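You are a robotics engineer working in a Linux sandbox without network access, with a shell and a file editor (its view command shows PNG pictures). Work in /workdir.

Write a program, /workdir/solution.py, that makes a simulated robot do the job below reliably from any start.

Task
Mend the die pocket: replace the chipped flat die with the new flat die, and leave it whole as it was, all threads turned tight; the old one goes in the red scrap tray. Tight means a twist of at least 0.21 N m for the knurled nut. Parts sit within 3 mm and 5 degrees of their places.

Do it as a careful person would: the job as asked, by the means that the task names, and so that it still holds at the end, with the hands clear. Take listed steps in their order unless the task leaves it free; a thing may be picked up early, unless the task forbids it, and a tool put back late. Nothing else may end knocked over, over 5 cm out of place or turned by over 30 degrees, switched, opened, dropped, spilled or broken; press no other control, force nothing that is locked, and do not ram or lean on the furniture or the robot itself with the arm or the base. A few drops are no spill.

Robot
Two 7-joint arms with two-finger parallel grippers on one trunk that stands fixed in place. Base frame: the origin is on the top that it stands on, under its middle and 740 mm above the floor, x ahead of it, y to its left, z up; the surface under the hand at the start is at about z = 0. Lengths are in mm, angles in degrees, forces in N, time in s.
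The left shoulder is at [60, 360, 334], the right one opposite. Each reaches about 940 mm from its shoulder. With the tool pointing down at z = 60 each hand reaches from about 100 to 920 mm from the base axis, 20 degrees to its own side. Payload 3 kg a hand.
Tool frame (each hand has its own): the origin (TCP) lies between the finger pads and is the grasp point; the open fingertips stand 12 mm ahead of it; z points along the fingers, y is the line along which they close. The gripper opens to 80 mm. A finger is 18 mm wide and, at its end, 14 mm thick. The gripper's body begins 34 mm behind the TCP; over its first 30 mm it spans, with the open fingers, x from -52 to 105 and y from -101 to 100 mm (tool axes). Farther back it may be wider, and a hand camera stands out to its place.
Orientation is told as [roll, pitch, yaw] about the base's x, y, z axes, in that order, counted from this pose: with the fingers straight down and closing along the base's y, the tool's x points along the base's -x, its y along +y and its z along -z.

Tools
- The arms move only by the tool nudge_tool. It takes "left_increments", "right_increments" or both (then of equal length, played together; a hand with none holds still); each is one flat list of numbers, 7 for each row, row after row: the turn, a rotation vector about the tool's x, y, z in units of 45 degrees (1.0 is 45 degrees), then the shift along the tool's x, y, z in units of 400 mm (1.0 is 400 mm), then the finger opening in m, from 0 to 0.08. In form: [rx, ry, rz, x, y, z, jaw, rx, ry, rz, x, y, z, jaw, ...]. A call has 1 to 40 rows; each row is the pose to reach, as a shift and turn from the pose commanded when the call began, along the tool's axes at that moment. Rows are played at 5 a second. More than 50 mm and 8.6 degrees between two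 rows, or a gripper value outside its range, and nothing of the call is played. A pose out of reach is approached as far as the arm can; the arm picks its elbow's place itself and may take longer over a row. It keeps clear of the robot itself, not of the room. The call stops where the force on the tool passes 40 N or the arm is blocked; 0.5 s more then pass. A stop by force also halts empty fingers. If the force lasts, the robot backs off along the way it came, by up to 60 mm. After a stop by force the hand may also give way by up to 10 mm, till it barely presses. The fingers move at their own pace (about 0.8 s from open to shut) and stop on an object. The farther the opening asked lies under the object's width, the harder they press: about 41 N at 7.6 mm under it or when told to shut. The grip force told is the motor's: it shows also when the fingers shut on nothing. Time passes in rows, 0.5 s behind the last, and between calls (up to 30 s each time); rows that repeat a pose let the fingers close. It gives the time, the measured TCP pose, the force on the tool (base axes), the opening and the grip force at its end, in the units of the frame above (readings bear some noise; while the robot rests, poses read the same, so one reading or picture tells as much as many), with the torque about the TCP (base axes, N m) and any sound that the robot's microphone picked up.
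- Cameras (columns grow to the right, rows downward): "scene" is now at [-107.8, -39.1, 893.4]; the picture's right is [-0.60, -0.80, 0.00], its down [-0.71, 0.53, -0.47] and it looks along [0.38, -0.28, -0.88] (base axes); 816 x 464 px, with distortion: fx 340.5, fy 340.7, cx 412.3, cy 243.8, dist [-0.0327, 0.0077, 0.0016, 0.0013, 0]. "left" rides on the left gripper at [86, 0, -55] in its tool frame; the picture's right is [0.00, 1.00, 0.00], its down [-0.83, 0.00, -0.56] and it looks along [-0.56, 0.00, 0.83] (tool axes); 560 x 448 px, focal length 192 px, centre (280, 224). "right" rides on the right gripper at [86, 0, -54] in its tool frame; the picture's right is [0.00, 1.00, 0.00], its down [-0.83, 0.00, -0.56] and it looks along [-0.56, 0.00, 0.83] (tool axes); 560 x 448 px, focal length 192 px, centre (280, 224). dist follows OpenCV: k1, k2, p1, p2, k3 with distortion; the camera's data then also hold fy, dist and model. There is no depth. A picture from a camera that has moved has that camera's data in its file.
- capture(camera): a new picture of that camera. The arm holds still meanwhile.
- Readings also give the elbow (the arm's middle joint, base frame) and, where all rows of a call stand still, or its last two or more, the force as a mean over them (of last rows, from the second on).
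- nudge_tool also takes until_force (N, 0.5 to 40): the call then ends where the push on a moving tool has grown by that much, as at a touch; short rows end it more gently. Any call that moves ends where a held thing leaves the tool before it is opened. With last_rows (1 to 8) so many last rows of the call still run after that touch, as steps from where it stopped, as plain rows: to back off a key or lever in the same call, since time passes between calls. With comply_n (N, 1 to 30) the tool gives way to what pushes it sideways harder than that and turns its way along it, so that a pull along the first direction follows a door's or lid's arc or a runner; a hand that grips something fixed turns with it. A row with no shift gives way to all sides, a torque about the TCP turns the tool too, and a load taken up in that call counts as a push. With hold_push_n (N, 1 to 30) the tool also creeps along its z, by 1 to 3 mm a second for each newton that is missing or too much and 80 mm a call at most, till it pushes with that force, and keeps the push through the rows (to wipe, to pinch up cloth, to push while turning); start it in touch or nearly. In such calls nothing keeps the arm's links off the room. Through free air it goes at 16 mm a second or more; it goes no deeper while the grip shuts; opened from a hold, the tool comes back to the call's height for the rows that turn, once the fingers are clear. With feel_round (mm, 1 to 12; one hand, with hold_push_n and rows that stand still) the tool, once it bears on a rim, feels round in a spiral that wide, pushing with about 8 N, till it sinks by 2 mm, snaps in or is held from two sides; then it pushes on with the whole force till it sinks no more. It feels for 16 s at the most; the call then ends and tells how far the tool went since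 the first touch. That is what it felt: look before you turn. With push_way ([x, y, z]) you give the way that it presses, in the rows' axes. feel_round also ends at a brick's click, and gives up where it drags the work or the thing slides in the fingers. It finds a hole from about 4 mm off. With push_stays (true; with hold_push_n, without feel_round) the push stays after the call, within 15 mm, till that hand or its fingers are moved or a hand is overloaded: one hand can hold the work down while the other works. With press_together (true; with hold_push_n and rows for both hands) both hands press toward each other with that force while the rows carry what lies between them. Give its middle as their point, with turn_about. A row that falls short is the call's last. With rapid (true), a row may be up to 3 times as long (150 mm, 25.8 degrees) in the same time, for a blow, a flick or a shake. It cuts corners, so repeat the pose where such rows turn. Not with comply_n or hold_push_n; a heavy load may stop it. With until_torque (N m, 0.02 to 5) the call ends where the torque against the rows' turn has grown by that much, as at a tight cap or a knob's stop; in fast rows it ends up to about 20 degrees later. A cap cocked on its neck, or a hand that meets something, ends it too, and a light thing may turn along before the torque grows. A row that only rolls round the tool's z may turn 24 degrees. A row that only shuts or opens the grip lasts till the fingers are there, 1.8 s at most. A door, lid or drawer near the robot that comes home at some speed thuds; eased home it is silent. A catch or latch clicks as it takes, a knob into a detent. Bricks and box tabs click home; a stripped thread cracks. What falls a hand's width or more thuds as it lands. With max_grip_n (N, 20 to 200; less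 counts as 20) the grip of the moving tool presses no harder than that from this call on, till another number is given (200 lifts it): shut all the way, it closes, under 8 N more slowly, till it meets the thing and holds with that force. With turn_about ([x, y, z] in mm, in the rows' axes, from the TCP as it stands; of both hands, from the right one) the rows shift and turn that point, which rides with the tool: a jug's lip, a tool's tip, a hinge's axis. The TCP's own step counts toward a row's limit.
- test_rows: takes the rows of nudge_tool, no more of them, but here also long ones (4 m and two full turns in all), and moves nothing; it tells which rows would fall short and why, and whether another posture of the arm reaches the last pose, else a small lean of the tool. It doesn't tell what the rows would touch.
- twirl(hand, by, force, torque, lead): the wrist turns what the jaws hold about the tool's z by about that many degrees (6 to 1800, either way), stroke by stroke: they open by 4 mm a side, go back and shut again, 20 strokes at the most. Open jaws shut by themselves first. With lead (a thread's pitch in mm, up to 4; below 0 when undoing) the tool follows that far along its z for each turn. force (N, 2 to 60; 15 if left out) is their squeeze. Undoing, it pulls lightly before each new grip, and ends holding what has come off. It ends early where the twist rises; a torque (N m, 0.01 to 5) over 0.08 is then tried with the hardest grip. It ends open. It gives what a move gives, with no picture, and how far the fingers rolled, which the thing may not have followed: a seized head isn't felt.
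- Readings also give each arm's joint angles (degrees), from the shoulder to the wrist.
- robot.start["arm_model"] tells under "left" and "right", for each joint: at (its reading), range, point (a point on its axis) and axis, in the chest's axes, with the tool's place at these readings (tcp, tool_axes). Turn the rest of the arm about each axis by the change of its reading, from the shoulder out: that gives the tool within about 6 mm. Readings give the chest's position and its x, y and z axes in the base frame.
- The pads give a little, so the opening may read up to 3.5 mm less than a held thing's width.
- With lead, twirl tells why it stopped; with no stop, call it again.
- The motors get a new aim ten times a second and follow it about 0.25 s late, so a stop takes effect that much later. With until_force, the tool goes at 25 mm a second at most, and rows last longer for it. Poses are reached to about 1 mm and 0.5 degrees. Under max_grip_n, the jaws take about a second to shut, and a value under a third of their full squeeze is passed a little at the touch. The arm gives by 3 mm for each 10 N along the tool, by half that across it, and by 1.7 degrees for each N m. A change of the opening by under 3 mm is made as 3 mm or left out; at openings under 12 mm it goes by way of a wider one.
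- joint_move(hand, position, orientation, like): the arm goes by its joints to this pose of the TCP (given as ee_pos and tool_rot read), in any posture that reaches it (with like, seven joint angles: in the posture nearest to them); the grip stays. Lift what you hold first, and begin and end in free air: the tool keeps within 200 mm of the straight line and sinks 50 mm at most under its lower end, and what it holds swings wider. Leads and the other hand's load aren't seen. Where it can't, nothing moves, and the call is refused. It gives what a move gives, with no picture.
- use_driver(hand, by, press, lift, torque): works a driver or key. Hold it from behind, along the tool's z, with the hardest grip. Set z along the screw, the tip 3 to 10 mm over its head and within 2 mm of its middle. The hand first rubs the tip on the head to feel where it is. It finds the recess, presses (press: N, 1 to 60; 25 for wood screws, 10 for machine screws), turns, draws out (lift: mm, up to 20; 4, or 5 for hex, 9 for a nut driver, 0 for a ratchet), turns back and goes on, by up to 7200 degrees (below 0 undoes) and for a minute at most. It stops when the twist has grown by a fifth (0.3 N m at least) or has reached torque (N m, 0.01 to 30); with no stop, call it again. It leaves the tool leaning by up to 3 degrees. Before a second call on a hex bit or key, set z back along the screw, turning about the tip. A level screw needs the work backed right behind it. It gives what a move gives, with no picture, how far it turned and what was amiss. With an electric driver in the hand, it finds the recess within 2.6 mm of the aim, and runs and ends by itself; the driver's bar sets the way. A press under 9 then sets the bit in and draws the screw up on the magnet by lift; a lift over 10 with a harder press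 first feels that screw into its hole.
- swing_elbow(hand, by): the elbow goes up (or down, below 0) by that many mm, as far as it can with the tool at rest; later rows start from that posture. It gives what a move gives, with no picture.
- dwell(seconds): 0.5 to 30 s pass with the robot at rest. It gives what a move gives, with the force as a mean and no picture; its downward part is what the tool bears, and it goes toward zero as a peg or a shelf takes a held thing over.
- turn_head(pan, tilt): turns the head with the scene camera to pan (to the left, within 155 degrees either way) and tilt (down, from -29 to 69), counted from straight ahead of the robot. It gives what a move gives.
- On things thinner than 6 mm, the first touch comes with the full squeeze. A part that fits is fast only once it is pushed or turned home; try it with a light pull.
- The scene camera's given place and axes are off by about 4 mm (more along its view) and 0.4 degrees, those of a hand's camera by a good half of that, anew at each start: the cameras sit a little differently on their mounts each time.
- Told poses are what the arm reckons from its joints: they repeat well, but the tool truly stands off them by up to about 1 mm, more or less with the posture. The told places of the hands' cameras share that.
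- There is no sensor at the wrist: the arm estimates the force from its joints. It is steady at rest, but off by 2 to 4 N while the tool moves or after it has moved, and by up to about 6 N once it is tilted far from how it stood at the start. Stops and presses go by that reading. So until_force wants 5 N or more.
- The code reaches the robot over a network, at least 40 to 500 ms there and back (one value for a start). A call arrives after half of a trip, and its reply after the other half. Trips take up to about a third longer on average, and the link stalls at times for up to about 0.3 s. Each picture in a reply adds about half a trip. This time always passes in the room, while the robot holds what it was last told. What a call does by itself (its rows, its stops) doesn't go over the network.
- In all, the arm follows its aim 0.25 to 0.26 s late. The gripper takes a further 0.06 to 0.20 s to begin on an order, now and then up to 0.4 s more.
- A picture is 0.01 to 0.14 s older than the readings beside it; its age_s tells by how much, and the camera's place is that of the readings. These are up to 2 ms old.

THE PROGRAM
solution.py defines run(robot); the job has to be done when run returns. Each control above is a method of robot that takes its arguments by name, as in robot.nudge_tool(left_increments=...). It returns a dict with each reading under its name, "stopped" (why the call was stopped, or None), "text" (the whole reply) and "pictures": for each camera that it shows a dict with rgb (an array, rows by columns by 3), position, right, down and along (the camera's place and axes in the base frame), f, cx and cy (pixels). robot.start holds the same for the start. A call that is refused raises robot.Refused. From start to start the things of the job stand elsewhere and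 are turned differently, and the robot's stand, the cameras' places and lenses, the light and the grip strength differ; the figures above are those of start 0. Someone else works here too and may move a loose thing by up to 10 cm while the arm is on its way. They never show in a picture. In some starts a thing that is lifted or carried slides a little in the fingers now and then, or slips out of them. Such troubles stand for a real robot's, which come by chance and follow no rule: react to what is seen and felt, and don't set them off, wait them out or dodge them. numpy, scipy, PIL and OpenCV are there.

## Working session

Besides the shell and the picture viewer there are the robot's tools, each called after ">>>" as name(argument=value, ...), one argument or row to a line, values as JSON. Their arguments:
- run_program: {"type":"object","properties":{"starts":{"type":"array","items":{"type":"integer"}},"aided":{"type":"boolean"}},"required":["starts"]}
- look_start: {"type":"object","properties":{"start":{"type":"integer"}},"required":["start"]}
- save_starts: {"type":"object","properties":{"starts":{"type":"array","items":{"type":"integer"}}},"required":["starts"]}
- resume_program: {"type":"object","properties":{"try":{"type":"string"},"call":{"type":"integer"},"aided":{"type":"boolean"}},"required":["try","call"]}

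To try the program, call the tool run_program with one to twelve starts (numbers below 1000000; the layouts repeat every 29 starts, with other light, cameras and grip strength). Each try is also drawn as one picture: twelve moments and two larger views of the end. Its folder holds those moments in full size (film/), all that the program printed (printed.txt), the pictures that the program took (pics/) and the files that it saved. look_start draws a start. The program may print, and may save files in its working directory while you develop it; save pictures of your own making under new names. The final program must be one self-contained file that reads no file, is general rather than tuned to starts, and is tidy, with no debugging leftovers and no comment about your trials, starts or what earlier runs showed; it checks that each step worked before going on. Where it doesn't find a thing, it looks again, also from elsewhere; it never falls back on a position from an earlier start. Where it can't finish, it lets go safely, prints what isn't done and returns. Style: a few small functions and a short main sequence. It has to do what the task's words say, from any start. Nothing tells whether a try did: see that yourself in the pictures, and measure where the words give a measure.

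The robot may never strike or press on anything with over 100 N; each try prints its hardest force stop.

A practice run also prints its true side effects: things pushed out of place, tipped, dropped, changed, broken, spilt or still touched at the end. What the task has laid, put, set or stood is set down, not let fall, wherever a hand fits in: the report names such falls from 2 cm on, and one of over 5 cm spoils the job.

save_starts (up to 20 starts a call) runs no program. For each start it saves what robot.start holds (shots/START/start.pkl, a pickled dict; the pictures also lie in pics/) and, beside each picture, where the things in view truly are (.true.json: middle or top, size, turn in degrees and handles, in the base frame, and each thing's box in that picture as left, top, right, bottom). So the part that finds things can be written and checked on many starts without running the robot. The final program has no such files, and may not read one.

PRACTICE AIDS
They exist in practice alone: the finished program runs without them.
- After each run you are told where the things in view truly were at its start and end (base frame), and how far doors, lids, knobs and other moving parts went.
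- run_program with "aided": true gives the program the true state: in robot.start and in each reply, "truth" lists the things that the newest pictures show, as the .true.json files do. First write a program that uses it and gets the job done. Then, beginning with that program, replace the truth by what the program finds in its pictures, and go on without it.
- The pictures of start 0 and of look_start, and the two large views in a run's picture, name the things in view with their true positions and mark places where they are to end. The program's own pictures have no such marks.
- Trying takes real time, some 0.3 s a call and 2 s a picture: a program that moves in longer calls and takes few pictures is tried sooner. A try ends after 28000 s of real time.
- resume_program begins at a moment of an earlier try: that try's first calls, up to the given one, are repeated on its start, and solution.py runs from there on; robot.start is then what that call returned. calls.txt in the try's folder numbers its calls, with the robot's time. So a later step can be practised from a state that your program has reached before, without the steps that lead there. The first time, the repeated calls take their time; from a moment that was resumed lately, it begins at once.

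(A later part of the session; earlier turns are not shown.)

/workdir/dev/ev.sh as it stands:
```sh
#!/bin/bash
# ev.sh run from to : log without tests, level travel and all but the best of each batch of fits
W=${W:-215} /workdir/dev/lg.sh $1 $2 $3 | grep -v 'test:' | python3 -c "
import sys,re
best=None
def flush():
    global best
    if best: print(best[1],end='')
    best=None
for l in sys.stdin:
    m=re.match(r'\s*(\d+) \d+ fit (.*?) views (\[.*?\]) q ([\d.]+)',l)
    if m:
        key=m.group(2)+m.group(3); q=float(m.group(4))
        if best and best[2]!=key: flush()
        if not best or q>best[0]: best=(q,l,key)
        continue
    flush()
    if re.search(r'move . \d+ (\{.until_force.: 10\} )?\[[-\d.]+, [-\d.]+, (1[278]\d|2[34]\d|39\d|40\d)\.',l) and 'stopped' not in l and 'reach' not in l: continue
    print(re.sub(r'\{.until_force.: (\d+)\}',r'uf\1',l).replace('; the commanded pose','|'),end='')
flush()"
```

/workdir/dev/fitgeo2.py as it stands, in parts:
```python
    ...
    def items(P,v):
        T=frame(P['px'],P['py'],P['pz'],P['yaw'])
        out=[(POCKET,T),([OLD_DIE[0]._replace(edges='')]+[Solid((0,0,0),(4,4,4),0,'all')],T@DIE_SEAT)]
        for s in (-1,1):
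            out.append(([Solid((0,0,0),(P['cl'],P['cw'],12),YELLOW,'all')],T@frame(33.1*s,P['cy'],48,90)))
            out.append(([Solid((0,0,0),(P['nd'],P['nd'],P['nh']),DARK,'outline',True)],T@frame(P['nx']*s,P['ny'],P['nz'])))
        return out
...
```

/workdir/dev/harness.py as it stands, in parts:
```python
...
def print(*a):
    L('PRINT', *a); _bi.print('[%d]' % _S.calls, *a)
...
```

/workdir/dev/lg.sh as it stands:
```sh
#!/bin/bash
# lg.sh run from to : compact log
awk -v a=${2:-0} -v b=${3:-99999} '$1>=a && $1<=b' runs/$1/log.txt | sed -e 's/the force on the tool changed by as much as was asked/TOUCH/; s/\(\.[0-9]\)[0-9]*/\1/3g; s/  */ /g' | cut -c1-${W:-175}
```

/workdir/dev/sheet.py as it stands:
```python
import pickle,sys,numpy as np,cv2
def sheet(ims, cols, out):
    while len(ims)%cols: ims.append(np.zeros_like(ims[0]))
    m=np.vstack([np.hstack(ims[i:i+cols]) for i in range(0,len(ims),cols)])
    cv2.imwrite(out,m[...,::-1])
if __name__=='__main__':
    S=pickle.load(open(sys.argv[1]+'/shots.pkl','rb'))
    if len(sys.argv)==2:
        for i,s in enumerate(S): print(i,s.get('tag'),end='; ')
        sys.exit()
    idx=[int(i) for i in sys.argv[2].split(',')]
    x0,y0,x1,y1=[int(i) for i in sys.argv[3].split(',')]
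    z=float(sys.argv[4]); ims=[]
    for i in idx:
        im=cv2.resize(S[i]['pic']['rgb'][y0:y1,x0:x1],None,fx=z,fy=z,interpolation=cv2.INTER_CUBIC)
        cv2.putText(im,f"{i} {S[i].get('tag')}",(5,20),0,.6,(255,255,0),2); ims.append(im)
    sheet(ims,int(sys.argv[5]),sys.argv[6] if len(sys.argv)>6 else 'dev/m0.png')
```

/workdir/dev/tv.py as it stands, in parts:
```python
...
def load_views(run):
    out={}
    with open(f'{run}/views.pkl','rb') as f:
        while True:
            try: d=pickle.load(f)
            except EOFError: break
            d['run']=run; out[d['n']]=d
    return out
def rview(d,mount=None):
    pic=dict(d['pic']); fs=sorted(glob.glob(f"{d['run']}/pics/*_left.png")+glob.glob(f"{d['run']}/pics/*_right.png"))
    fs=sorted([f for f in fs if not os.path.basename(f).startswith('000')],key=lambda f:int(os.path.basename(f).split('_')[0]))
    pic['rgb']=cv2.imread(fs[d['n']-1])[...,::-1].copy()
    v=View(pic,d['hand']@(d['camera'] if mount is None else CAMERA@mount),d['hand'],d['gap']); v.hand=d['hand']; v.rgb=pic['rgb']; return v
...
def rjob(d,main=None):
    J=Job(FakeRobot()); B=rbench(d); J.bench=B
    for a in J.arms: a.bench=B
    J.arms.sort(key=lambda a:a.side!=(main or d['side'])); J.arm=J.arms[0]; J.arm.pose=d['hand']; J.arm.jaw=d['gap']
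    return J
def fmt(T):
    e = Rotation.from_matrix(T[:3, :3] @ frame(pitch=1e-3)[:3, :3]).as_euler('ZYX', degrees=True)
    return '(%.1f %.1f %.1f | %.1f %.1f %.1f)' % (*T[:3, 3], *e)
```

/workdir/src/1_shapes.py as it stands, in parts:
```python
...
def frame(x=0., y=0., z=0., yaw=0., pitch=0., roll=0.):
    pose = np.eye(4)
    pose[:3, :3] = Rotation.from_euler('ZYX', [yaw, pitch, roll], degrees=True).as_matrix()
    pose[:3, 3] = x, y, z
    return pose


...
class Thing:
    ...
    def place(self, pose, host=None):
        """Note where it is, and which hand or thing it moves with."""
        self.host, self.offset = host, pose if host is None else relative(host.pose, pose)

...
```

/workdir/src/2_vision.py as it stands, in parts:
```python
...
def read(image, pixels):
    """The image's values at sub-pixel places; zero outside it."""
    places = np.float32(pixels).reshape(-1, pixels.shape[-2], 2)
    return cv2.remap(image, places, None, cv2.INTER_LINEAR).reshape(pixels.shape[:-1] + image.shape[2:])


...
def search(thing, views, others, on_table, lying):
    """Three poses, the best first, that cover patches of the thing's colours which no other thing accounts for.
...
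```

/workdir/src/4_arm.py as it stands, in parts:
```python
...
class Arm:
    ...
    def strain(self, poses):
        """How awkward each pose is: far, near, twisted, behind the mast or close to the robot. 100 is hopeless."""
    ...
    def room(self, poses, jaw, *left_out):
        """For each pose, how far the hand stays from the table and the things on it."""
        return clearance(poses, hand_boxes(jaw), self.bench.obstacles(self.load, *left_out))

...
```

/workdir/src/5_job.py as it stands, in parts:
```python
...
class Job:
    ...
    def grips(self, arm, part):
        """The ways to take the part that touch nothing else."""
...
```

```bash
cd /workdir && cat dev/harness.py && cat > dev/t42.py <<'E'
import sys; sys.path.insert(0,'/workdir/dev')
from tv import *
V=load_views('/workdir/runs/035_start42'); d=V[101]
J=rjob(d,'left'); B=J.bench
for t in B.things: print(t.name, fmt(t.pose))
nut=B.nuts[0]; nut.place(frame(361.6,-13.1,5,-43.4,0,180))
for a in J.arms:
    g=list(J.grips(a,nut)); print(a.side,len(g))
    for x in sorted(g,key=lambda x:x.cost)[:5]: print('  ',round(x.cost),x.awkward,fmt(x.pose))
print(B.ends); print(len(B.spots))
E
python dev/t42.py
```

```text
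# ================= development harness =================
import pickle as _pk, time as _time, traceback as _tb, builtins as _bi
_log = open('log.txt', 'w')
_T0 = _time.time()
class _S: clock = 0; truth = []; calls = 0; views = 0; tests = 0; mishaps = 0
np.set_printoptions(suppress=True, precision=1, linewidth=200)
def L(*a):
    _log.write('%4d %5.0f ' % (_S.calls, _S.clock) + ' '.join(str(x) for x in a) + '\n'); _log.flush()
def print(*a):
    L('PRINT', *a); _bi.print('[%d]' % _S.calls, *a)
def _fmt(T):
    e = Rotation.from_matrix(T[:3, :3] @ frame(pitch=1e-3)[:3, :3]).as_euler('ZYX', degrees=True)
    return '(%.1f %.1f %.1f | %.1f %.1f %.1f)' % (*T[:3, 3], *e)
_NAMES = {'die pocket': 'die pocket', 'scrap tray': 'scrap tray', 'new die': 'flat die', 'chipped die': 'chipped flat die', 'clamp': 'die clamp', 'nut': 'knurled nut'}
def _err(thing, T):
    c = [t for t in _S.truth if t['name'] == _NAMES[thing.name] and 'centre' in t]
    if not c: return ''
    t = min(c, key=lambda t: np.linalg.norm(T[:3, 3] - t['centre'])); p = np.array(t['centre'], float)
    if thing.name == 'die pocket': p[2] = 8
    if thing.name == 'scrap tray': p[2] = 13
    if thing.name == 'nut': p += 3 * T[:3, 2]
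    y = wrap(yaw_of(T) - t['yaw'] - 90 * (thing.name == 'clamp'))
    return 'ERR %s yaw %s tilt %s' % (T[:3, 3] - p, '-' if thing.round else '%.1f' % y, t['tilt'])
class _Robot:
    def __init__(s, r): s._r = r; s.start = r.start; s.Refused = r.Refused
    def __getattr__(s, name):
        def call(**kw):
            _S.calls += 1
            try: r = getattr(s._r, name)(**kw)
            except s.Refused as e:
                L('REFUSED', name, e); raise
            _S.clock = r.get('clock', _S.clock)
            if name == 'capture':
                _S.truth = r.get('truth', []); _S.pic = r['pictures'][kw['camera']]
            elif name == 'test_rows':
                _S.tests += 1
                if 'every row' not in r['text']: L('   test:', r['text'][:170].replace('\n', ' '))
            elif name == 'twirl':
                h = kw['hand']; L('   twirl', kw['by'], r[h + '_ee_pos'], r[h + '_tool_rot'], r['stopped'], [l for l in r['text'].split('\n') if 'rolled' in l or 'strokes' in l or 'sound' in l])
            elif name == 'nudge_tool':
                h = 'left' if 'left_increments' in kw else 'right'
                L('   move', h[0], len(kw[h + '_increments']) // 7, {k: v for k, v in kw.items() if 'incr' not in k} or '', r[h + '_ee_pos'], r[h + '_tool_rot'], 'F', r[h + '_wrist_force'], 'Mz', r[h + '_moment'][2], 'gap', r[h + '_finger_gap'], r[h + '_grasp_force'], r['stopped'] or '',
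                  *[l for l in r['text'].split('\n') if 'sound' in l or 'reach' in l or 'feel' in l or 'felt' in l or 'sank' in l or 'touch' in l])
            return r
        return call
_look = Arm.look
def look(self):
    v = _look(self); _S.views += 1; v.number = _S.views
    pic = dict(_S.pic); pic['rgb'] = cv2.imencode('.png', pic['rgb'], [cv2.IMWRITE_PNG_COMPRESSION, 1])[1] if SAVE_RGB else None
    with open('views.pkl', 'ab') as f:
        _pk.dump(dict(n=_S.views, call=_S.calls, pic=pic, camera=self.camera, hand=self.pose, gap=self.gap, truth=_S.truth, things=[t.pose for t in self.bench.things], mark=self.bench.new_die.mark and tuple(self.bench.new_die.mark), spots=self.bench.spots, side=self.side, ends=self.bench.ends), f)
    return v
SAVE_RGB = False
Arm.look = look
_fit = Bench.fit
def fit(self, thing, views, guesses, *a, **k):
    f = _fit(self, thing, views, guesses, *a, **k)
    L('  fit', thing.name, 'views', [getattr(v, 'number', 0) for v in views], 'q %.2f' % f.quality, _fmt(f.pose), 'moved', f.pose[:3, 3] - guesses[0][:3, 3], _err(thing, f.pose),
      'mount %s' % f.mount[:3, 3] if np.any(f.mount[:3, 3]) else '', 'hold ' + _fmt(relative(thing.host.pose, f.pose)) if isinstance(thing.host, Arm) else '')
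    return f
Bench.fit = fit
def _wrap(cls, name):
    f = getattr(cls, name)
    def g(self, *a, **k):
        L(name.upper(), *[getattr(x, 'name', None) or (_fmt(x) if getattr(x, 'shape', 0) == (4, 4) else getattr(getattr(x, 'host', 0), 'name', x)) for x in a])
        return f(self, *a, **k)
    setattr(cls, name, g)
for _n in ('survey', 'find', 'choose_grip', 'approach', 'lift', 'put', 'back_off', 'unscrew', 'screw_on', 'withdraw', 'drag', 'inspect'):
    if hasattr(Job, _n): _wrap(Job, _n)
_run = run
def run(robot):
    try: _run(_Robot(robot))
    except Exception:
        L(_tb.format_exc()); _bi.print(_tb.format_exc()[-700:])
    _bi.print('calls %d views %d tests %d clock %.0f wall %.0f cpu %.0f' % (_S.calls, _S.views, _S.tests, _S.clock, _time.time() - _T0, _time.process_time()))
die pocket (309.0 -75.1 8.0 | -54.0 0.0 0.0)
scrap tray (349.6 128.9 13.0 | 87.8 0.0 0.0)
new die (303.4 -78.8 33.0 | -53.4 0.0 0.0)
chipped die (351.1 130.3 21.0 | -90.5 0.0 0.0)
clamp (303.9 -38.7 56.0 | 36.0 -0.0 180.0)
clamp (342.3 -91.5 56.0 | 36.2 0.0 0.0)
nut (370.8 -268.8 11.0 | 0.0 0.0 0.0)
nut (490.8 150.0 11.0 | 29.3 0.0 0.0)
left 0
right 0
[560. 500. 500. 490. 480. 480. 470. 460. 460. 450. 450. 450. 450. 450. 450. 450. 660. 710. 710. 710. 710. 710. 710. 710. 710. 710. 710. 710. 710. 710. 710.]
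184
```

```bash
cd /workdir && cat >> dev/t42.py <<'E'
a=J.arms[0]
for yaw in range(0,360,15):
    out=[]
    for pitch in (0,10,20,-10,-20,35,-35):
        T=frame(361.6,-13.1,14+abs(pitch)/13,yaw,pitch)
        out.append('%5.1f/%3.0f'%(a.room(T,35,nut)[0],a.strain(T)[0]))
    print(yaw,*out)
E
python dev/t42.py | tail -24; python - <<'E'
import sys; sys.path.insert(0,'/workdir/dev')
from tv import *
V=load_views('/workdir/runs/035_start42')
ims=[rview(V[k]).rgb for k in (98,99,100,101)]
cv2.imwrite('/workdir/dev/m0.png',np.vstack([np.hstack(ims[:2]),np.hstack(ims[2:])])[...,::-1])
E
```

```text
0 -17.0/  0 -14.1/  0 -12.7/  0 -19.8/  0 -24.4/  0  -8.2/  0 -27.9/  0
15 -16.4/  0 -11.2/  0  -6.0/  0 -18.3/  1 -25.7/  2 -10.7/  0 -29.5/  6
30 -15.3/ 10 -10.1/  6  -5.6/  3 -18.2/ 14 -24.8/ 20 -15.4/  1 -29.7/ 29
45 -14.0/ 36  -7.0/ 28  -8.0/ 21 -13.5/ 44 -18.4/ 53 -18.2/ 14 -33.0/ 66
60 -14.0/ 78  -8.4/ 67 -10.5/ 57 -14.8/ 90 -24.8/101 -19.5/ 44 -38.1/116
75 -14.0/138 -10.5/125  -6.3/112 -21.5/151 -29.6/162 -13.7/ 94 -38.8/178
90 -14.0/151 -12.5/162  -9.6/175 -20.7/141 -28.2/133  -6.3/168 -33.9/123
105 -17.0/ 89 -14.5/ 94 -18.1/100 -17.9/ 84 -17.6/ 80 -11.3/111 -25.0/ 75
120 -17.0/ 43 -17.3/ 44 -16.7/ 46 -14.8/ 41 -17.6/ 40 -17.1/ 49 -25.3/ 39
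135 -17.0/ 13 -20.2/ 13 -21.4/ 12 -16.2/ 14 -19.7/ 14 -20.7/ 11 -30.2/ 15
150 -17.0/  1 -22.9/  0 -26.7/  0 -20.1/  1 -21.2/  1 -29.3/  0 -27.8/  2
165 -17.0/  0 -18.5/  0 -30.6/  0 -16.5/  0 -19.1/  0 -35.7/  0 -35.9/  0
180 -17.0/  0 -19.8/  0 -22.4/  0 -15.8/  0 -17.8/  0 -40.7/  0 -34.8/  0
195 -17.0/  0 -23.1/  0 -27.3/  0 -10.7/  0 -14.7/  0 -38.3/  0 -35.9/  0
210 -10.0/  0 -11.9/  0 -23.1/  0  -7.4/  0  -9.6/  0 -38.9/  0 -13.8/  0
225 -10.0/  0 -11.9/  0 -22.0/  0  -6.4/  0  -7.1/  0 -40.6/  0  -7.1/  0
240 -10.0/  0 -16.7/  0 -28.9/  0  -8.6/  0  -8.2/  0 -37.8/  0 -25.2/  0
255 -17.0/  0 -23.3/  0 -27.5/  0 -10.5/  0  -8.2/  0 -34.8/  0 -29.3/  0
270 -17.0/  0 -20.7/  0 -22.5/  0 -16.8/  0 -13.2/  0 -34.7/  0 -24.6/  0
285 -17.0/  0 -17.9/  0 -21.6/  0 -14.5/  0 -18.7/  0 -37.6/  0 -25.3/  0
300 -17.0/  0 -14.8/  0 -22.0/  0 -17.3/  0 -16.7/  0 -39.7/  0 -29.3/  0
315 -15.0/  0 -23.4/  0 -27.7/  0 -20.2/  0 -21.4/  0 -30.2/  0 -25.7/  0
330 -17.0/  0 -20.1/  0 -21.2/  0 -16.1/  0 -23.6/  0 -20.0/  0 -28.6/  0
345 -17.0/  0 -16.5/  0 -19.1/  0 -16.1/  0 -18.0/  0 -19.0/  0 -31.3/  0
```

View /workdir/dev/m0.png

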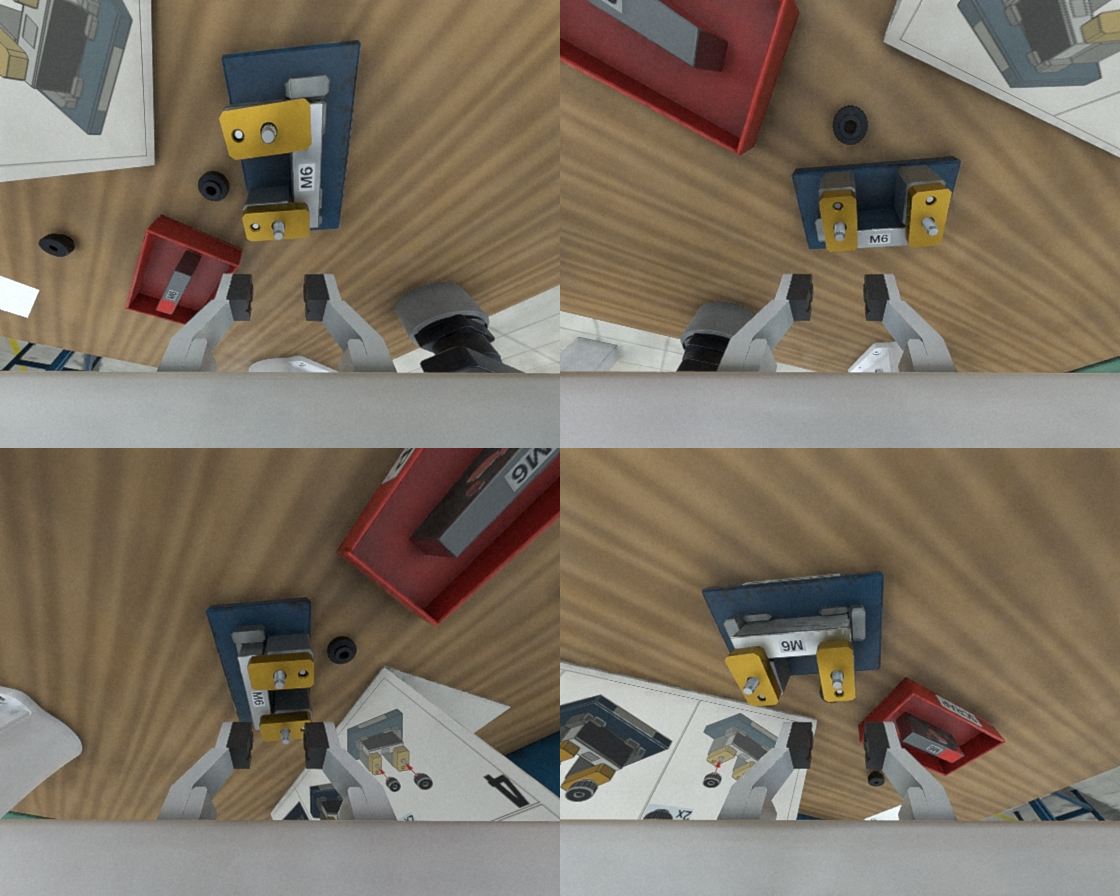

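```bash
cd /workdir && python - <<'E'
import glob,re
for f in sorted(glob.glob('runs/0[2-3]*/log.txt')):
    L=open(f).read().split('\n')
    for i,l in enumerate(L):
        if 'slipped out' in l and not any('DROP' in x for x in L[max(0,i-4):i]):
            # last lift
            j=max((k for k in range(i) if ' LIFT ' in L[k]),default=0)
            t0=int(L[j].split()[1]); t1=int(l.split()[1])
            mv=[x for x in L[max(0,i-3):i] if ' move ' in x]
            pos=re.search(r'\[[-\d., ]+\]',mv[-1]).group(0) if mv else ''
            nxt=[x for x in L[i:i+150]]
            k=next((k for k,x in enumerate(nxt) if 'CHOOSE_GRIP' in x or 'APPROACH' in x),None)
            fit=[x for x in nxt[:k] if ' fit ' in x and l.split('the ')[1].split(' slipped')[0] in x]
            best=max(fit,key=lambda x:float(re.search(r' q ([\d.]+)',x).group(1)),default='')
            m=re.search(r'q [\d.]+ \(.*?\)',best)
            pk=[x for x in L[:i] if 'fit die pocket' in x]
            p=re.search(r'\(([-\d.]+) ([-\d.]+)',pk[-1]) if pk else None
            print(f[5:16],l.split('the ')[1].split(' slipped')[0],'dt',t1-t0,pos,'->',m and m.group(0),'pocket',p and p.groups())
E
```

```text
021_start1/ chipped die dt 7 [350.3, -27.6, 125.6] -> q 0.90 (432.2 -30.8 10.0 | -123.4 0.0 90.0) pocket ('317.3', '-165.3')
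022_start1/ nut dt 17 [489.9, 179.8, 89.8] -> q 0.97 (489.9 179.8 11.0 | 75.3 0.0 0.0) pocket ('317.6', '-164.6')
032_start58 new die dt 4 [310.7, -298.9, 65.9] -> q 0.87 (308.6 -300.9 17.0 | -4.2 0.0 0.0) pocket ('224.3', '-114.6')
032_start61 chipped die dt 3 [352.8, -155.4, 76.4] -> q 0.86 (352.5 -156.1 33.0 | -38.3 0.0 0.0) pocket ('356.3', '-150.8')
032_start61 new die dt 8 [229.2, -83.3, 124.3] -> q 0.83 (229.8 -87.3 10.0 | 61.4 -0.0 90.0) pocket ('356.3', '-150.9')
032_start61 new die dt 6 [428.9, 301.0, 126.1] -> q 0.70 (413.8 300.9 10.0 | 32.0 -0.0 90.0) pocket ('356.3', '-150.9')
032_start62 clamp dt 6 [155.2, -83.3, 105.9] -> q 0.88 (154.7 -84.7 63.3 | -62.6 -7.0 7.0) pocket ('167.1', '-49.0')
032_start63 nut dt 9 [430.1, -270.8, 124.7] -> q 0.99 (432.4 -275.4 11.0 | -130.6 0.0 0.0) pocket ('329.9', '-93.9')
032_start67 clamp dt 9 [260.4, -230.2, 124.8] -> q 0.93 (211.7 -218.8 13.2 | -52.2 0.0 90.0) pocket ('97.3', '-151.5')
032_start67 clamp dt 5 [369.7, 30.4, 47.3] -> q 0.97 (370.0 30.3 13.2 | 0.9 -0.0 90.0) pocket ('98.3', '-151.2')
032_start67 clamp dt 4 [191.0, -60.1, 61.8] -> q 1.00 (188.9 -59.2 13.2 | 178.8 -0.0 90.0) pocket ('98.3', '-151.2')
032_start80 new die dt 6 [158.9, 26.9, 123.8] -> q 0.72 (176.8 15.4 10.0 | 40.6 0.0 90.0) pocket ('215.7', '-185.5')
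035_start54 chipped die dt 10 [130.8, 76.4, 73.1] -> q 0.90 (131.4 59.2 10.0 | 88.8 -0.0 90.0) pocket ('287.1', '-98.1')
035_start54 new die dt 21 [318.1, -314.5, 125.7] -> q 0.70 (364.4 -393.0 10.0 | -59.4 0.0 90.0) pocket ('287.1', '-98.1')
035_start61 new die dt 7 [150.0, -92.2, 124.4] -> q 0.76 (183.7 -93.3 10.0 | 94.3 0.0 90.0) pocket ('355.8', '-150.8')
035_start61 new die dt 5 [206.7, -73.3, 124.8] -> q 0.83 (209.0 -74.3 10.0 | -84.2 0.0 90.0) pocket ('355.8', '-150.8')
035_start61 new die dt 3 [209.4, -70.5, 45.0] -> q 0.95 (209.0 -72.9 10.0 | -84.9 0.0 90.0) pocket ('355.8', '-150.8')
035_start61 new die dt 8 [429.3, 191.0, 125.6] -> q 0.78 (341.9 350.7 10.0 | 31.5 0.0 -90.0) pocket ('355.8', '-150.8')
035_start61 clamp dt 4 [159.0, 118.1, 55.4] -> q 0.99 (163.5 117.0 6.0 | 88.1 0.0 0.0) pocket ('355.4', '-151.4')
035_start63 new die dt 13 [189.0, 108.3, 93.9] -> q 0.69 (177.4 119.9 9.4 | -40.4 0.0 89.7) pocket ('329.9', '-94.4')
035_start80 clamp dt 4 [234.6, -154.6, 105.7] -> q 0.89 (235.1 -153.8 62.9 | 11.7 -7.4 -6.5) pocket ('215.2', '-185.9')
```

```bash
cd /workdir && W=260 dev/ev.sh 035_start54 590 660 | cut -c1-260
```

```text
 590 981 move l 1 [306.6, -297.2, 107.4] [0.3, -35.2, -60.3] F [-0.7, -3.8, -0.1] Mz 0.3 gap 36.0 0.0 
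 591 983 move l 2 uf10 [307.0, -297.5, 66.2] [0.3, -35.1, -60.7] F [-0.7, -2.4, -0.2] Mz 0.2 gap 36.0 0.1 
 592 983 fit new die views [98] q 0.79 (310.1 -302.5 45.0 | -60.0 -90.0 0.0) moved [ 1.1 -1.6 0. ] ERR [ 1.1 -1.5 0. ] yaw -85.8 tilt 90 
 592 983 LIFT new die 20.0
 593 985 move l 2 [307.1, -298.0, 66.3] [-0.1, -34.8, -60.4] F [-0.9, -0.8, -0.5] Mz 0.3 gap 19.8 40.3 
 594 988 move l 2 uf22 [306.8, -298.4, 108.1] [-0.1, -34.9, -60.5] F [0.3, -2.7, -6.1] Mz -0.1 gap 19.8 39.5 
 595 988 fit new die views [99] q 0.80 (311.0 -305.6 83.6 | 125.5 -89.4 174.5) moved [ 1.3 -2.1 -3.2] ERR [ 2. -3.6 -3.4] yaw 176.5 tilt 90 hold (-7.2 0.1 -24.8 | -0.3 -55.7 0.7)
 595 988 PUT new die die pocket
 607 1008 move l 3 uf10 [298.5, -309.2, 68.4] [0.0, 55.0, 119.7] F [-0.4, -3.1, -2.8] Mz 0.3 gap 19.8 40.3 
 608 1008 fit new die views [100] q 0.88 (310.7 -330.5 58.8 | 119.6 -0.9 0.6) moved [ 0.2 -0. -1.3] ERR [ 1.7 -2.5 -5.2] yaw -0.4 tilt 0 hold (-6.2 -0.0 -25.7 | -0.1 -55.9 0.7)
 609 1009 move l 1 [297.8, -308.3, 69.6] [-0.1, 55.0, 119.7] F [0.4, -3.4, -3.6] Mz 0.1 gap 19.8 39.5 
 610 1011 move l 8 uf6 [297.9, -310.1, 51.7] [-0.2, 55.9, 120.0] F [-0.6, -3.4, -3.7] Mz 0.0 gap 19.8 40.0 stopped in row 1 (left hand): the arm was blocked (forearm on something outside)| is now the measured one
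 610 1011 PRINT Trying again: stopped in row 1 (left hand): the arm was blocked (forearm on something outside)| is now the measured one.
 610 1011 BACK_OFF new die
 611 1012 move l 2 [299.0, -310.3, 93.8] [-0.2, 55.9, 120.0] F [-0.6, -3.2, -5.3] Mz -0.0 gap 19.8 39.6 
 611 1012 PUT new die die pocket
 615 1016 move l 2 uf10 [297.7, -309.5, 69.2] [-0.1, 55.3, 120.1] F [-0.7, -2.6, -4.2] Mz 0.3 gap 19.8 39.9 
 616 1016 fit new die views [101] q 0.88 (310.2 -330.9 59.4 | 120.1 -0.3 0.5) moved [ 0.1 -0.1 -0.3] ERR [ 2.2 -2.9 -5.6] yaw 0.1 tilt 0 hold (-6.1 -0.1 -25.9 | -0.1 -55.6 0.7)
 617 1016 move l 1 [298.5, -309.0, 70.5] [0.2, 54.3, 119.9] F [-0.5, -2.4, -5.4] Mz 0.2 gap 19.8 39.7 
 618 1018 move l 8 uf6 [296.1, -311.1, 48.6] [0.0, 55.0, 120.1] F [-0.5, -2.5, -4.1] Mz 0.1 gap 19.8 39.8 stopped in row 1 (left hand): the arm was blocked (forearm on something outside)| is now the measured one
 618 1018 PRINT Trying again: stopped in row 1 (left hand): the arm was blocked (forearm on something outside)| is now the measured one.
 618 1018 BACK_OFF new die
 619 1019 move l 2 [296.9, -310.1, 90.9] [-0.1, 55.1, 120.1] F [-2.3, -3.6, -4.3] Mz 0.3 gap 19.8 40.8 
 619 1019 PUT new die die pocket
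 623 1023 move l 2 uf10 [297.9, -308.5, 69.4] [0.0, 55.1, 120.1] F [-1.0, -4.2, -3.6] Mz 0.4 gap 19.8 39.9 
 624 1023 fit new die views [102] q 0.88 (310.4 -329.9 59.5 | 120.1 -0.4 0.6) moved [ 0. 0. -0.] ERR [ 1.4 -2.9 -5.5] yaw 0.1 tilt 0 hold (-6.0 -0.1 -26.0 | -0.1 -55.5 0.7)
 625 1024 move l 1 [298.2, -308.6, 69.5] [-0.1, 54.9, 119.5] F [-0.9, -3.7, -4.1] Mz 0.3 gap 19.8 40.0 
 626 1026 move l 8 uf6 [297.7, -309.2, 49.3] [0.1, 54.7, 119.8] F [-0.2, -3.3, -4.1] Mz 0.4 gap 19.8 40.0 stopped in row 1 (left hand): the arm was blocked| is now the measured one
 626 1026 PRINT Trying again: stopped in row 1 (left hand): the arm was blocked| is now the measured one.
 626 1026 BACK_OFF new die
 627 1027 move l 2 [297.7, -308.4, 91.2] [0.0, 54.6, 119.8] F [-0.6, -3.0, -4.9] Mz 0.0 gap 19.8 40.4 
 627 1027 PUT new die die pocket
 632 1034 move l 3 uf10 [279.0, -335.2, 69.1] [0.5, 54.8, 90.4] F [-0.2, -2.3, -2.3] Mz -0.1 gap 19.8 40.3 
 633 1034 fit new die views [103] q 0.90 (279.0 -360.0 59.0 | 89.9 -0.9 0.9) moved [-0. -0.1 -0. ] ERR [ 0. -4. -6.] yaw -0.1 tilt 1 hold (-6.1 -0.1 -26.1 | -0.1 -55.7 0.7)
 634 1035 move l 1 [280.2, -335.2, 69.3] [-0.3, 55.1, 89.8] F [-0.9, -2.7, -3.5] Mz 0.1 gap 19.8 39.9 
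 635 1036 move l 8 uf6 [279.9, -335.0, 65.5] [-0.3, 55.1, 89.8] F [-1.2, -3.4, -3.9] Mz 0.2 gap 19.8 40.1 stopped in row 1 (left hand): the arm was blocked| is now the measured one
 635 1036 PRINT Trying again: stopped in row 1 (left hand): the arm was blocked| is now the measured one.
 635 1036 BACK_OFF new die
 636 1037 move l 2 [280.2, -335.1, 107.0] [-0.3, 55.1, 89.8] F [-1.3, -5.0, -3.7] Mz 0.0 gap 19.8 39.9 
 636 1037 PUT new die die pocket
 641 1043 move l 3 uf10 [279.7, -304.7, 69.5] [0.3, 54.8, 90.8] F [-0.1, -3.2, -2.9] Mz 0.0 gap 19.8 39.8 
 642 1043 fit new die views [104] q 0.98 (280.0 -330.4 57.7 | 90.5 -0.0 0.8) moved [ 0. -0.9 -1.7] ERR [-0. -4.4 -7.3] yaw -0.5 tilt 1 hold (-5.2 -0.1 -27.8 | -0.1 -54.8 0.7)
 643 1044 move l 1 [279.6, -305.0, 71.6] [-0.5, 54.0, 89.5] F [-0.1, -3.5, -3.6] Mz 0.0 gap 19.8 40.5 
 644 1045 move l 8 uf6 [281.4, -304.5, 57.0] [-0.4, 54.0, 89.6] F [-1.8, -3.8, -3.4] Mz 0.3 gap 19.8 39.5 stopped in row 1 (left hand): the arm was blocked (forearm on something outside)| is now the measured one
 644 1045 PRINT Trying again: stopped in row 1 (left hand): the arm was blocked (forearm on something outside)| is now the measured one.
 644 1045 BACK_OFF new die
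 645 1046 move l 2 [280.2, -304.9, 98.7] [-0.4, 54.0, 89.6] F [-1.8, -3.3, -4.5] Mz 0.1 gap 19.8 39.5 
 645 1046 PUT new die die pocket
 650 1052 move l 2 uf10 [358.8, -249.7, 82.7] [-0.4, 45.0, 120.0] F [-1.2, -3.4, -4.7] Mz 0.4 gap 19.8 40.1 
 651 1052 fit new die views [105] q 0.97 (370.5 -269.4 68.0 | 120.2 -10.4 0.3) moved [-0.2 0.4 1.2] ERR [ 1.5 -2.4 -7. ] yaw 0.2 tilt 10 hold (-5.8 -0.1 -26.6 | -0.1 -55.4 0.7)
 652 1053 move l 1 [358.8, -250.4, 81.2] [0.0, 45.3, 119.7] F [-1.2, -3.0, -5.1] Mz 0.3 gap 19.8 39.8 
 653 1056 move l 8 uf6 [358.4, -250.2, 36.1] [-0.2, 45.7, 119.5] F [-1.0, -3.1, -3.6] Mz 0.3 gap 19.8 40.2 
 654 1057 move l 2 [358.4, -250.2, 36.2] [-0.2, 45.7, 120.0] F [-1.3, -3.0, 0.1] Mz 0.2 gap 30.0 0.0 
 655 1058 move l 2 [358.7, -250.2, 78.5] [-0.2, 45.7, 120.0] F [-1.0, -2.6, -0.9] Mz 0.0 gap 30.0 0.0 
 656 1058 fit new die views [106] q 0.82 (368.1 -270.4 17.0 | 119.6 0.0 0.0) moved [-1.9 -0.4 0. ] ERR [0.1 0.6 0. ] yaw 0.6 tilt 0 
 656 1058 CHOOSE_GRIP new die die pocket
 658 1058 APPROACH new die (368.1 -270.4 30.0 | -60.4 0.0 0.0) 36.0
```

```bash
cd /workdir && for a in "39 586 593" "52 258 264" "52 292 298" "56 191 197" "56 345 351"; do set -- $a; echo "== $a"; W=330 dev/lg.sh 035_start$1 $2 $3 | grep -v ' fit '; done
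```

```text
== 39 586 593
 588 874 move r 1 [335.7, -78.5, 124.8] [0.0, 0.1, 159.9] F [1.3, 1.5, 0.5] Mz -0.2 gap 0.0 32.6 
 589 876 move r 3 [323.4, 11.5, 125.0] [0.1, 0.0, 150.1] F [0.4, -0.9, 0.4] Mz 0.0 gap 0.0 31.8 
 590 878 move r 2 {'until_force': 10} [324.2, 11.5, 81.5] [-0.1, -0.1, 150.2] F [0.6, 0.6, -0.6] Mz -0.2 gap 0.0 32.7 
 591 881 move r 8 {'until_force': 6} [324.2, 11.9, 39.6] [0.0, -0.1, 149.7] F [-0.3, 1.7, -0.1] Mz 0.0 gap 0.0 32.3 stopped in row 8 (right hand): TOUCH; the commanded pose now lies on the row's line, as far along as the tool got
 592 886 move r 18 {'hold_push_n': 10, 'push_way': [0.0017453283658983086, -5.421010862427522e-20, 0.9]} [265.9, 26.6, 23.4] [-0.1, 0.1, 150.2] F [0.8, 0.6, 1.5] Mz -0.1 gap 0.0 32.3 
 592 886 PRINT Trying again: the hand does not get there.
 592 886 BACK_OFF nut
 593 887 move r 2 [265.8, 26.6, 23.4] [-0.1, 0.1, 150.2] F [0.8, 0.6, 1.5] Mz -0.1 gap 28.1 0.2 
== 52 258 264
 258 400 move r 20 [141.8, -5.0, 125.8] [-0.2, 0.0, -135.8] F [1.4, -1.3, 2.3] Mz 0.1 gap 36.0 0.1 
 259 403 move r 2 {'until_force': 10} [141.1, -6.3, 71.6] [-0.2, -0.2, -136.0] F [-1.2, -0.8, 3.1] Mz 0.1 gap 36.0 0.1 
 261 404 move r 1 [141.0, -6.4, 71.6] [0.2, 0.2, -135.9] F [-0.7, -1.4, 2.1] Mz 0.1 gap 36.0 0.0 
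 262 406 move r 2 {'until_force': 10} [141.8, -6.8, 49.4] [0.2, 0.2, -135.5] F [1.1, -1.6, 1.3] Mz 0.3 gap 36.0 0.1 right hand out of reach, approached as far as the arm can: row 2 (row 2: the arm would meet the robot's body; short by 19.0 mm and 0.0 degrees)
 263 407 PRINT Trying again: the hand does not get there.
 263 407 BACK_OFF new die
 264 408 move r 2 [141.7, -6.7, 49.6] [0.2, 0.2, -135.5] F [1.1, -1.6, 1.3] Mz 0.3 gap 43.9 0.0 
== 52 292 298
 292 421 move r 26 [152.4, 3.9, 124.2] [0.2, 0.1, 44.2] F [-1.0, -1.1, -0.1] Mz -0.0 gap 36.0 0.1 
 293 424 move r 2 {'until_force': 10} [152.8, 4.3, 72.4] [-0.1, 0.5, 44.8] F [0.3, 0.0, 1.8] Mz 0.1 gap 36.0 0.0 
 295 425 move r 1 [152.0, 4.9, 72.6] [-0.1, -0.2, 44.3] F [0.6, -1.1, 1.9] Mz 0.1 gap 36.0 0.0 
 296 426 move r 2 {'until_force': 10} [152.6, 5.9, 58.5] [-0.1, -0.2, 44.4] F [-0.9, -1.1, 2.2] Mz 0.1 gap 36.0 0.1 right hand out of reach, approached as far as the arm can: row 1 (row 1: the arm would meet the robot's body; short by 8.0 mm and 0.0 degrees)
 297 427 PRINT Trying again: the hand does not get there.
 297 427 BACK_OFF new die
 298 428 move r 2 [152.6, 5.8, 58.5] [-0.2, -0.2, 44.3] F [-1.0, -1.1, 2.2] Mz 0.1 gap 43.9 0.1 
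== 56 191 197
 191 370 CHOOSE_GRIP clamp Goal(host=None, seats=[])
 193 370 APPROACH clamp (310.7 -335.1 63.7 | -46.2 0.0 -0.0) 42.4
 195 373 move l 2 [190.8, 30.5, 124.9] [-0.2, -0.4, -60.0] F [2.2, -0.8, 1.7] Mz -0.0 gap 42.6 0.0 
 196 376 move l 10 [303.7, -316.9, 123.8] [0.3, 0.1, -47.3] F [2.8, 2.5, 1.4] Mz -0.0 gap 42.6 0.0 left hand out of reach, approached as far as the arm can: row 10 (row 10: the arm would meet the other arm; short by 20.0 mm and 1.0 degrees)
 196 376 PRINT Trying again: the hand does not get there.
 196 376 BACK_OFF clamp
 197 378 move l 2 [304.0, -316.8, 124.0] [0.2, 0.0, -47.3] F [3.4, 2.6, 1.3] Mz -0.0 gap 50.6 0.0 
== 56 345 351
 347 607 move l 2 [400.1, 361.5, 124.4] [-0.1, 0.2, -89.8] F [0.6, 1.8, -1.8] Mz 0.0 gap 19.9 40.8 
 348 610 move l 11 [289.2, -0.5, 126.1] [-0.2, 0.2, -147.7] F [1.9, 0.6, -3.1] Mz -0.0 gap 19.9 41.0 
 349 612 move l 4 [290.5, 0.7, 124.6] [0.0, 1.2, -125.2] F [1.9, 1.6, -3.6] Mz 0.1 gap 19.9 41.0 
 350 616 move l 8 [321.0, -248.4, 124.3] [0.0, 1.3, -134.5] F [1.7, 1.8, -4.2] Mz 0.1 gap 19.9 41.4 left hand out of reach, approached as far as the arm can: row 7 (row 7: the arm would meet the other arm; short by 8.0 mm and 0.0 degrees)
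 350 616 PRINT Trying again: the hand does not get there.
 350 616 BACK_OFF new die
 350 616 PUT new die die pocket
 351 616 test: left hand would fall short: row 2, 3, 4 (row 2: the arm would meet the other arm; short by 45.0 mm and 2.0 degrees; another posture of the arm reaches the last pose)
```

```bash
cd /workdir && python - <<'E'
import pickle,numpy as np
s=pickle.load(open('shots/0/start.pkl','rb'))
m=s['arm_model']['left']
for k,v in m.items(): print(k,v)
E
cat dev/ed.py
```

```text
at [23.13, 12.88, 4.25, 104.39, -0.95, 62.76, 27.91]
range [[-164.0, 164.0], [-99.0, 99.0], [-164.0, 164.0], [6.0, 174.0], [-164.0, 164.0], [-33.0, 179.0], [-209.0, 119.0]]
point [[60.0, 360.0, 0.0], [60.0, 360.0, 0.0], [124.8, 332.3, 308.1], [196.1, 295.2, 289.7], [532.4, 119.9, 187.4], [532.4, 119.9, 187.4], [610.2, 78.8, 80.4]]
axis [[0.0, 0.0, -1.0], [0.3929, 0.9196, 0.0], [-0.205, 0.0876, -0.9748], [0.4582, 0.8887, -0.0165], [-0.7868, 0.4142, 0.4576], [0.465, 0.8853, -0.0017], [0.0007, 0.0016, 1.0]]
slides [False, False, False, False, False, False, False]
tcp [610.1, 78.7, -19.6]
tool_axes [[-1.0, -0.0034, 0.0007], [-0.0034, 1.0, -0.0016], [-0.0007, -0.0016, -1.0]]
def sub(f,a,b,n=1):
    f='/workdir/src/'+{1:'1_shapes',2:'2_vision',3:'3_bench',4:'4_arm',5:'5_job'}[f]+'.py'
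    s=open(f).read(); assert s.count(a)>=1,(f,a); open(f,'w').write(s.replace(a,b) if n==0 else s.replace(a,b,n))
```

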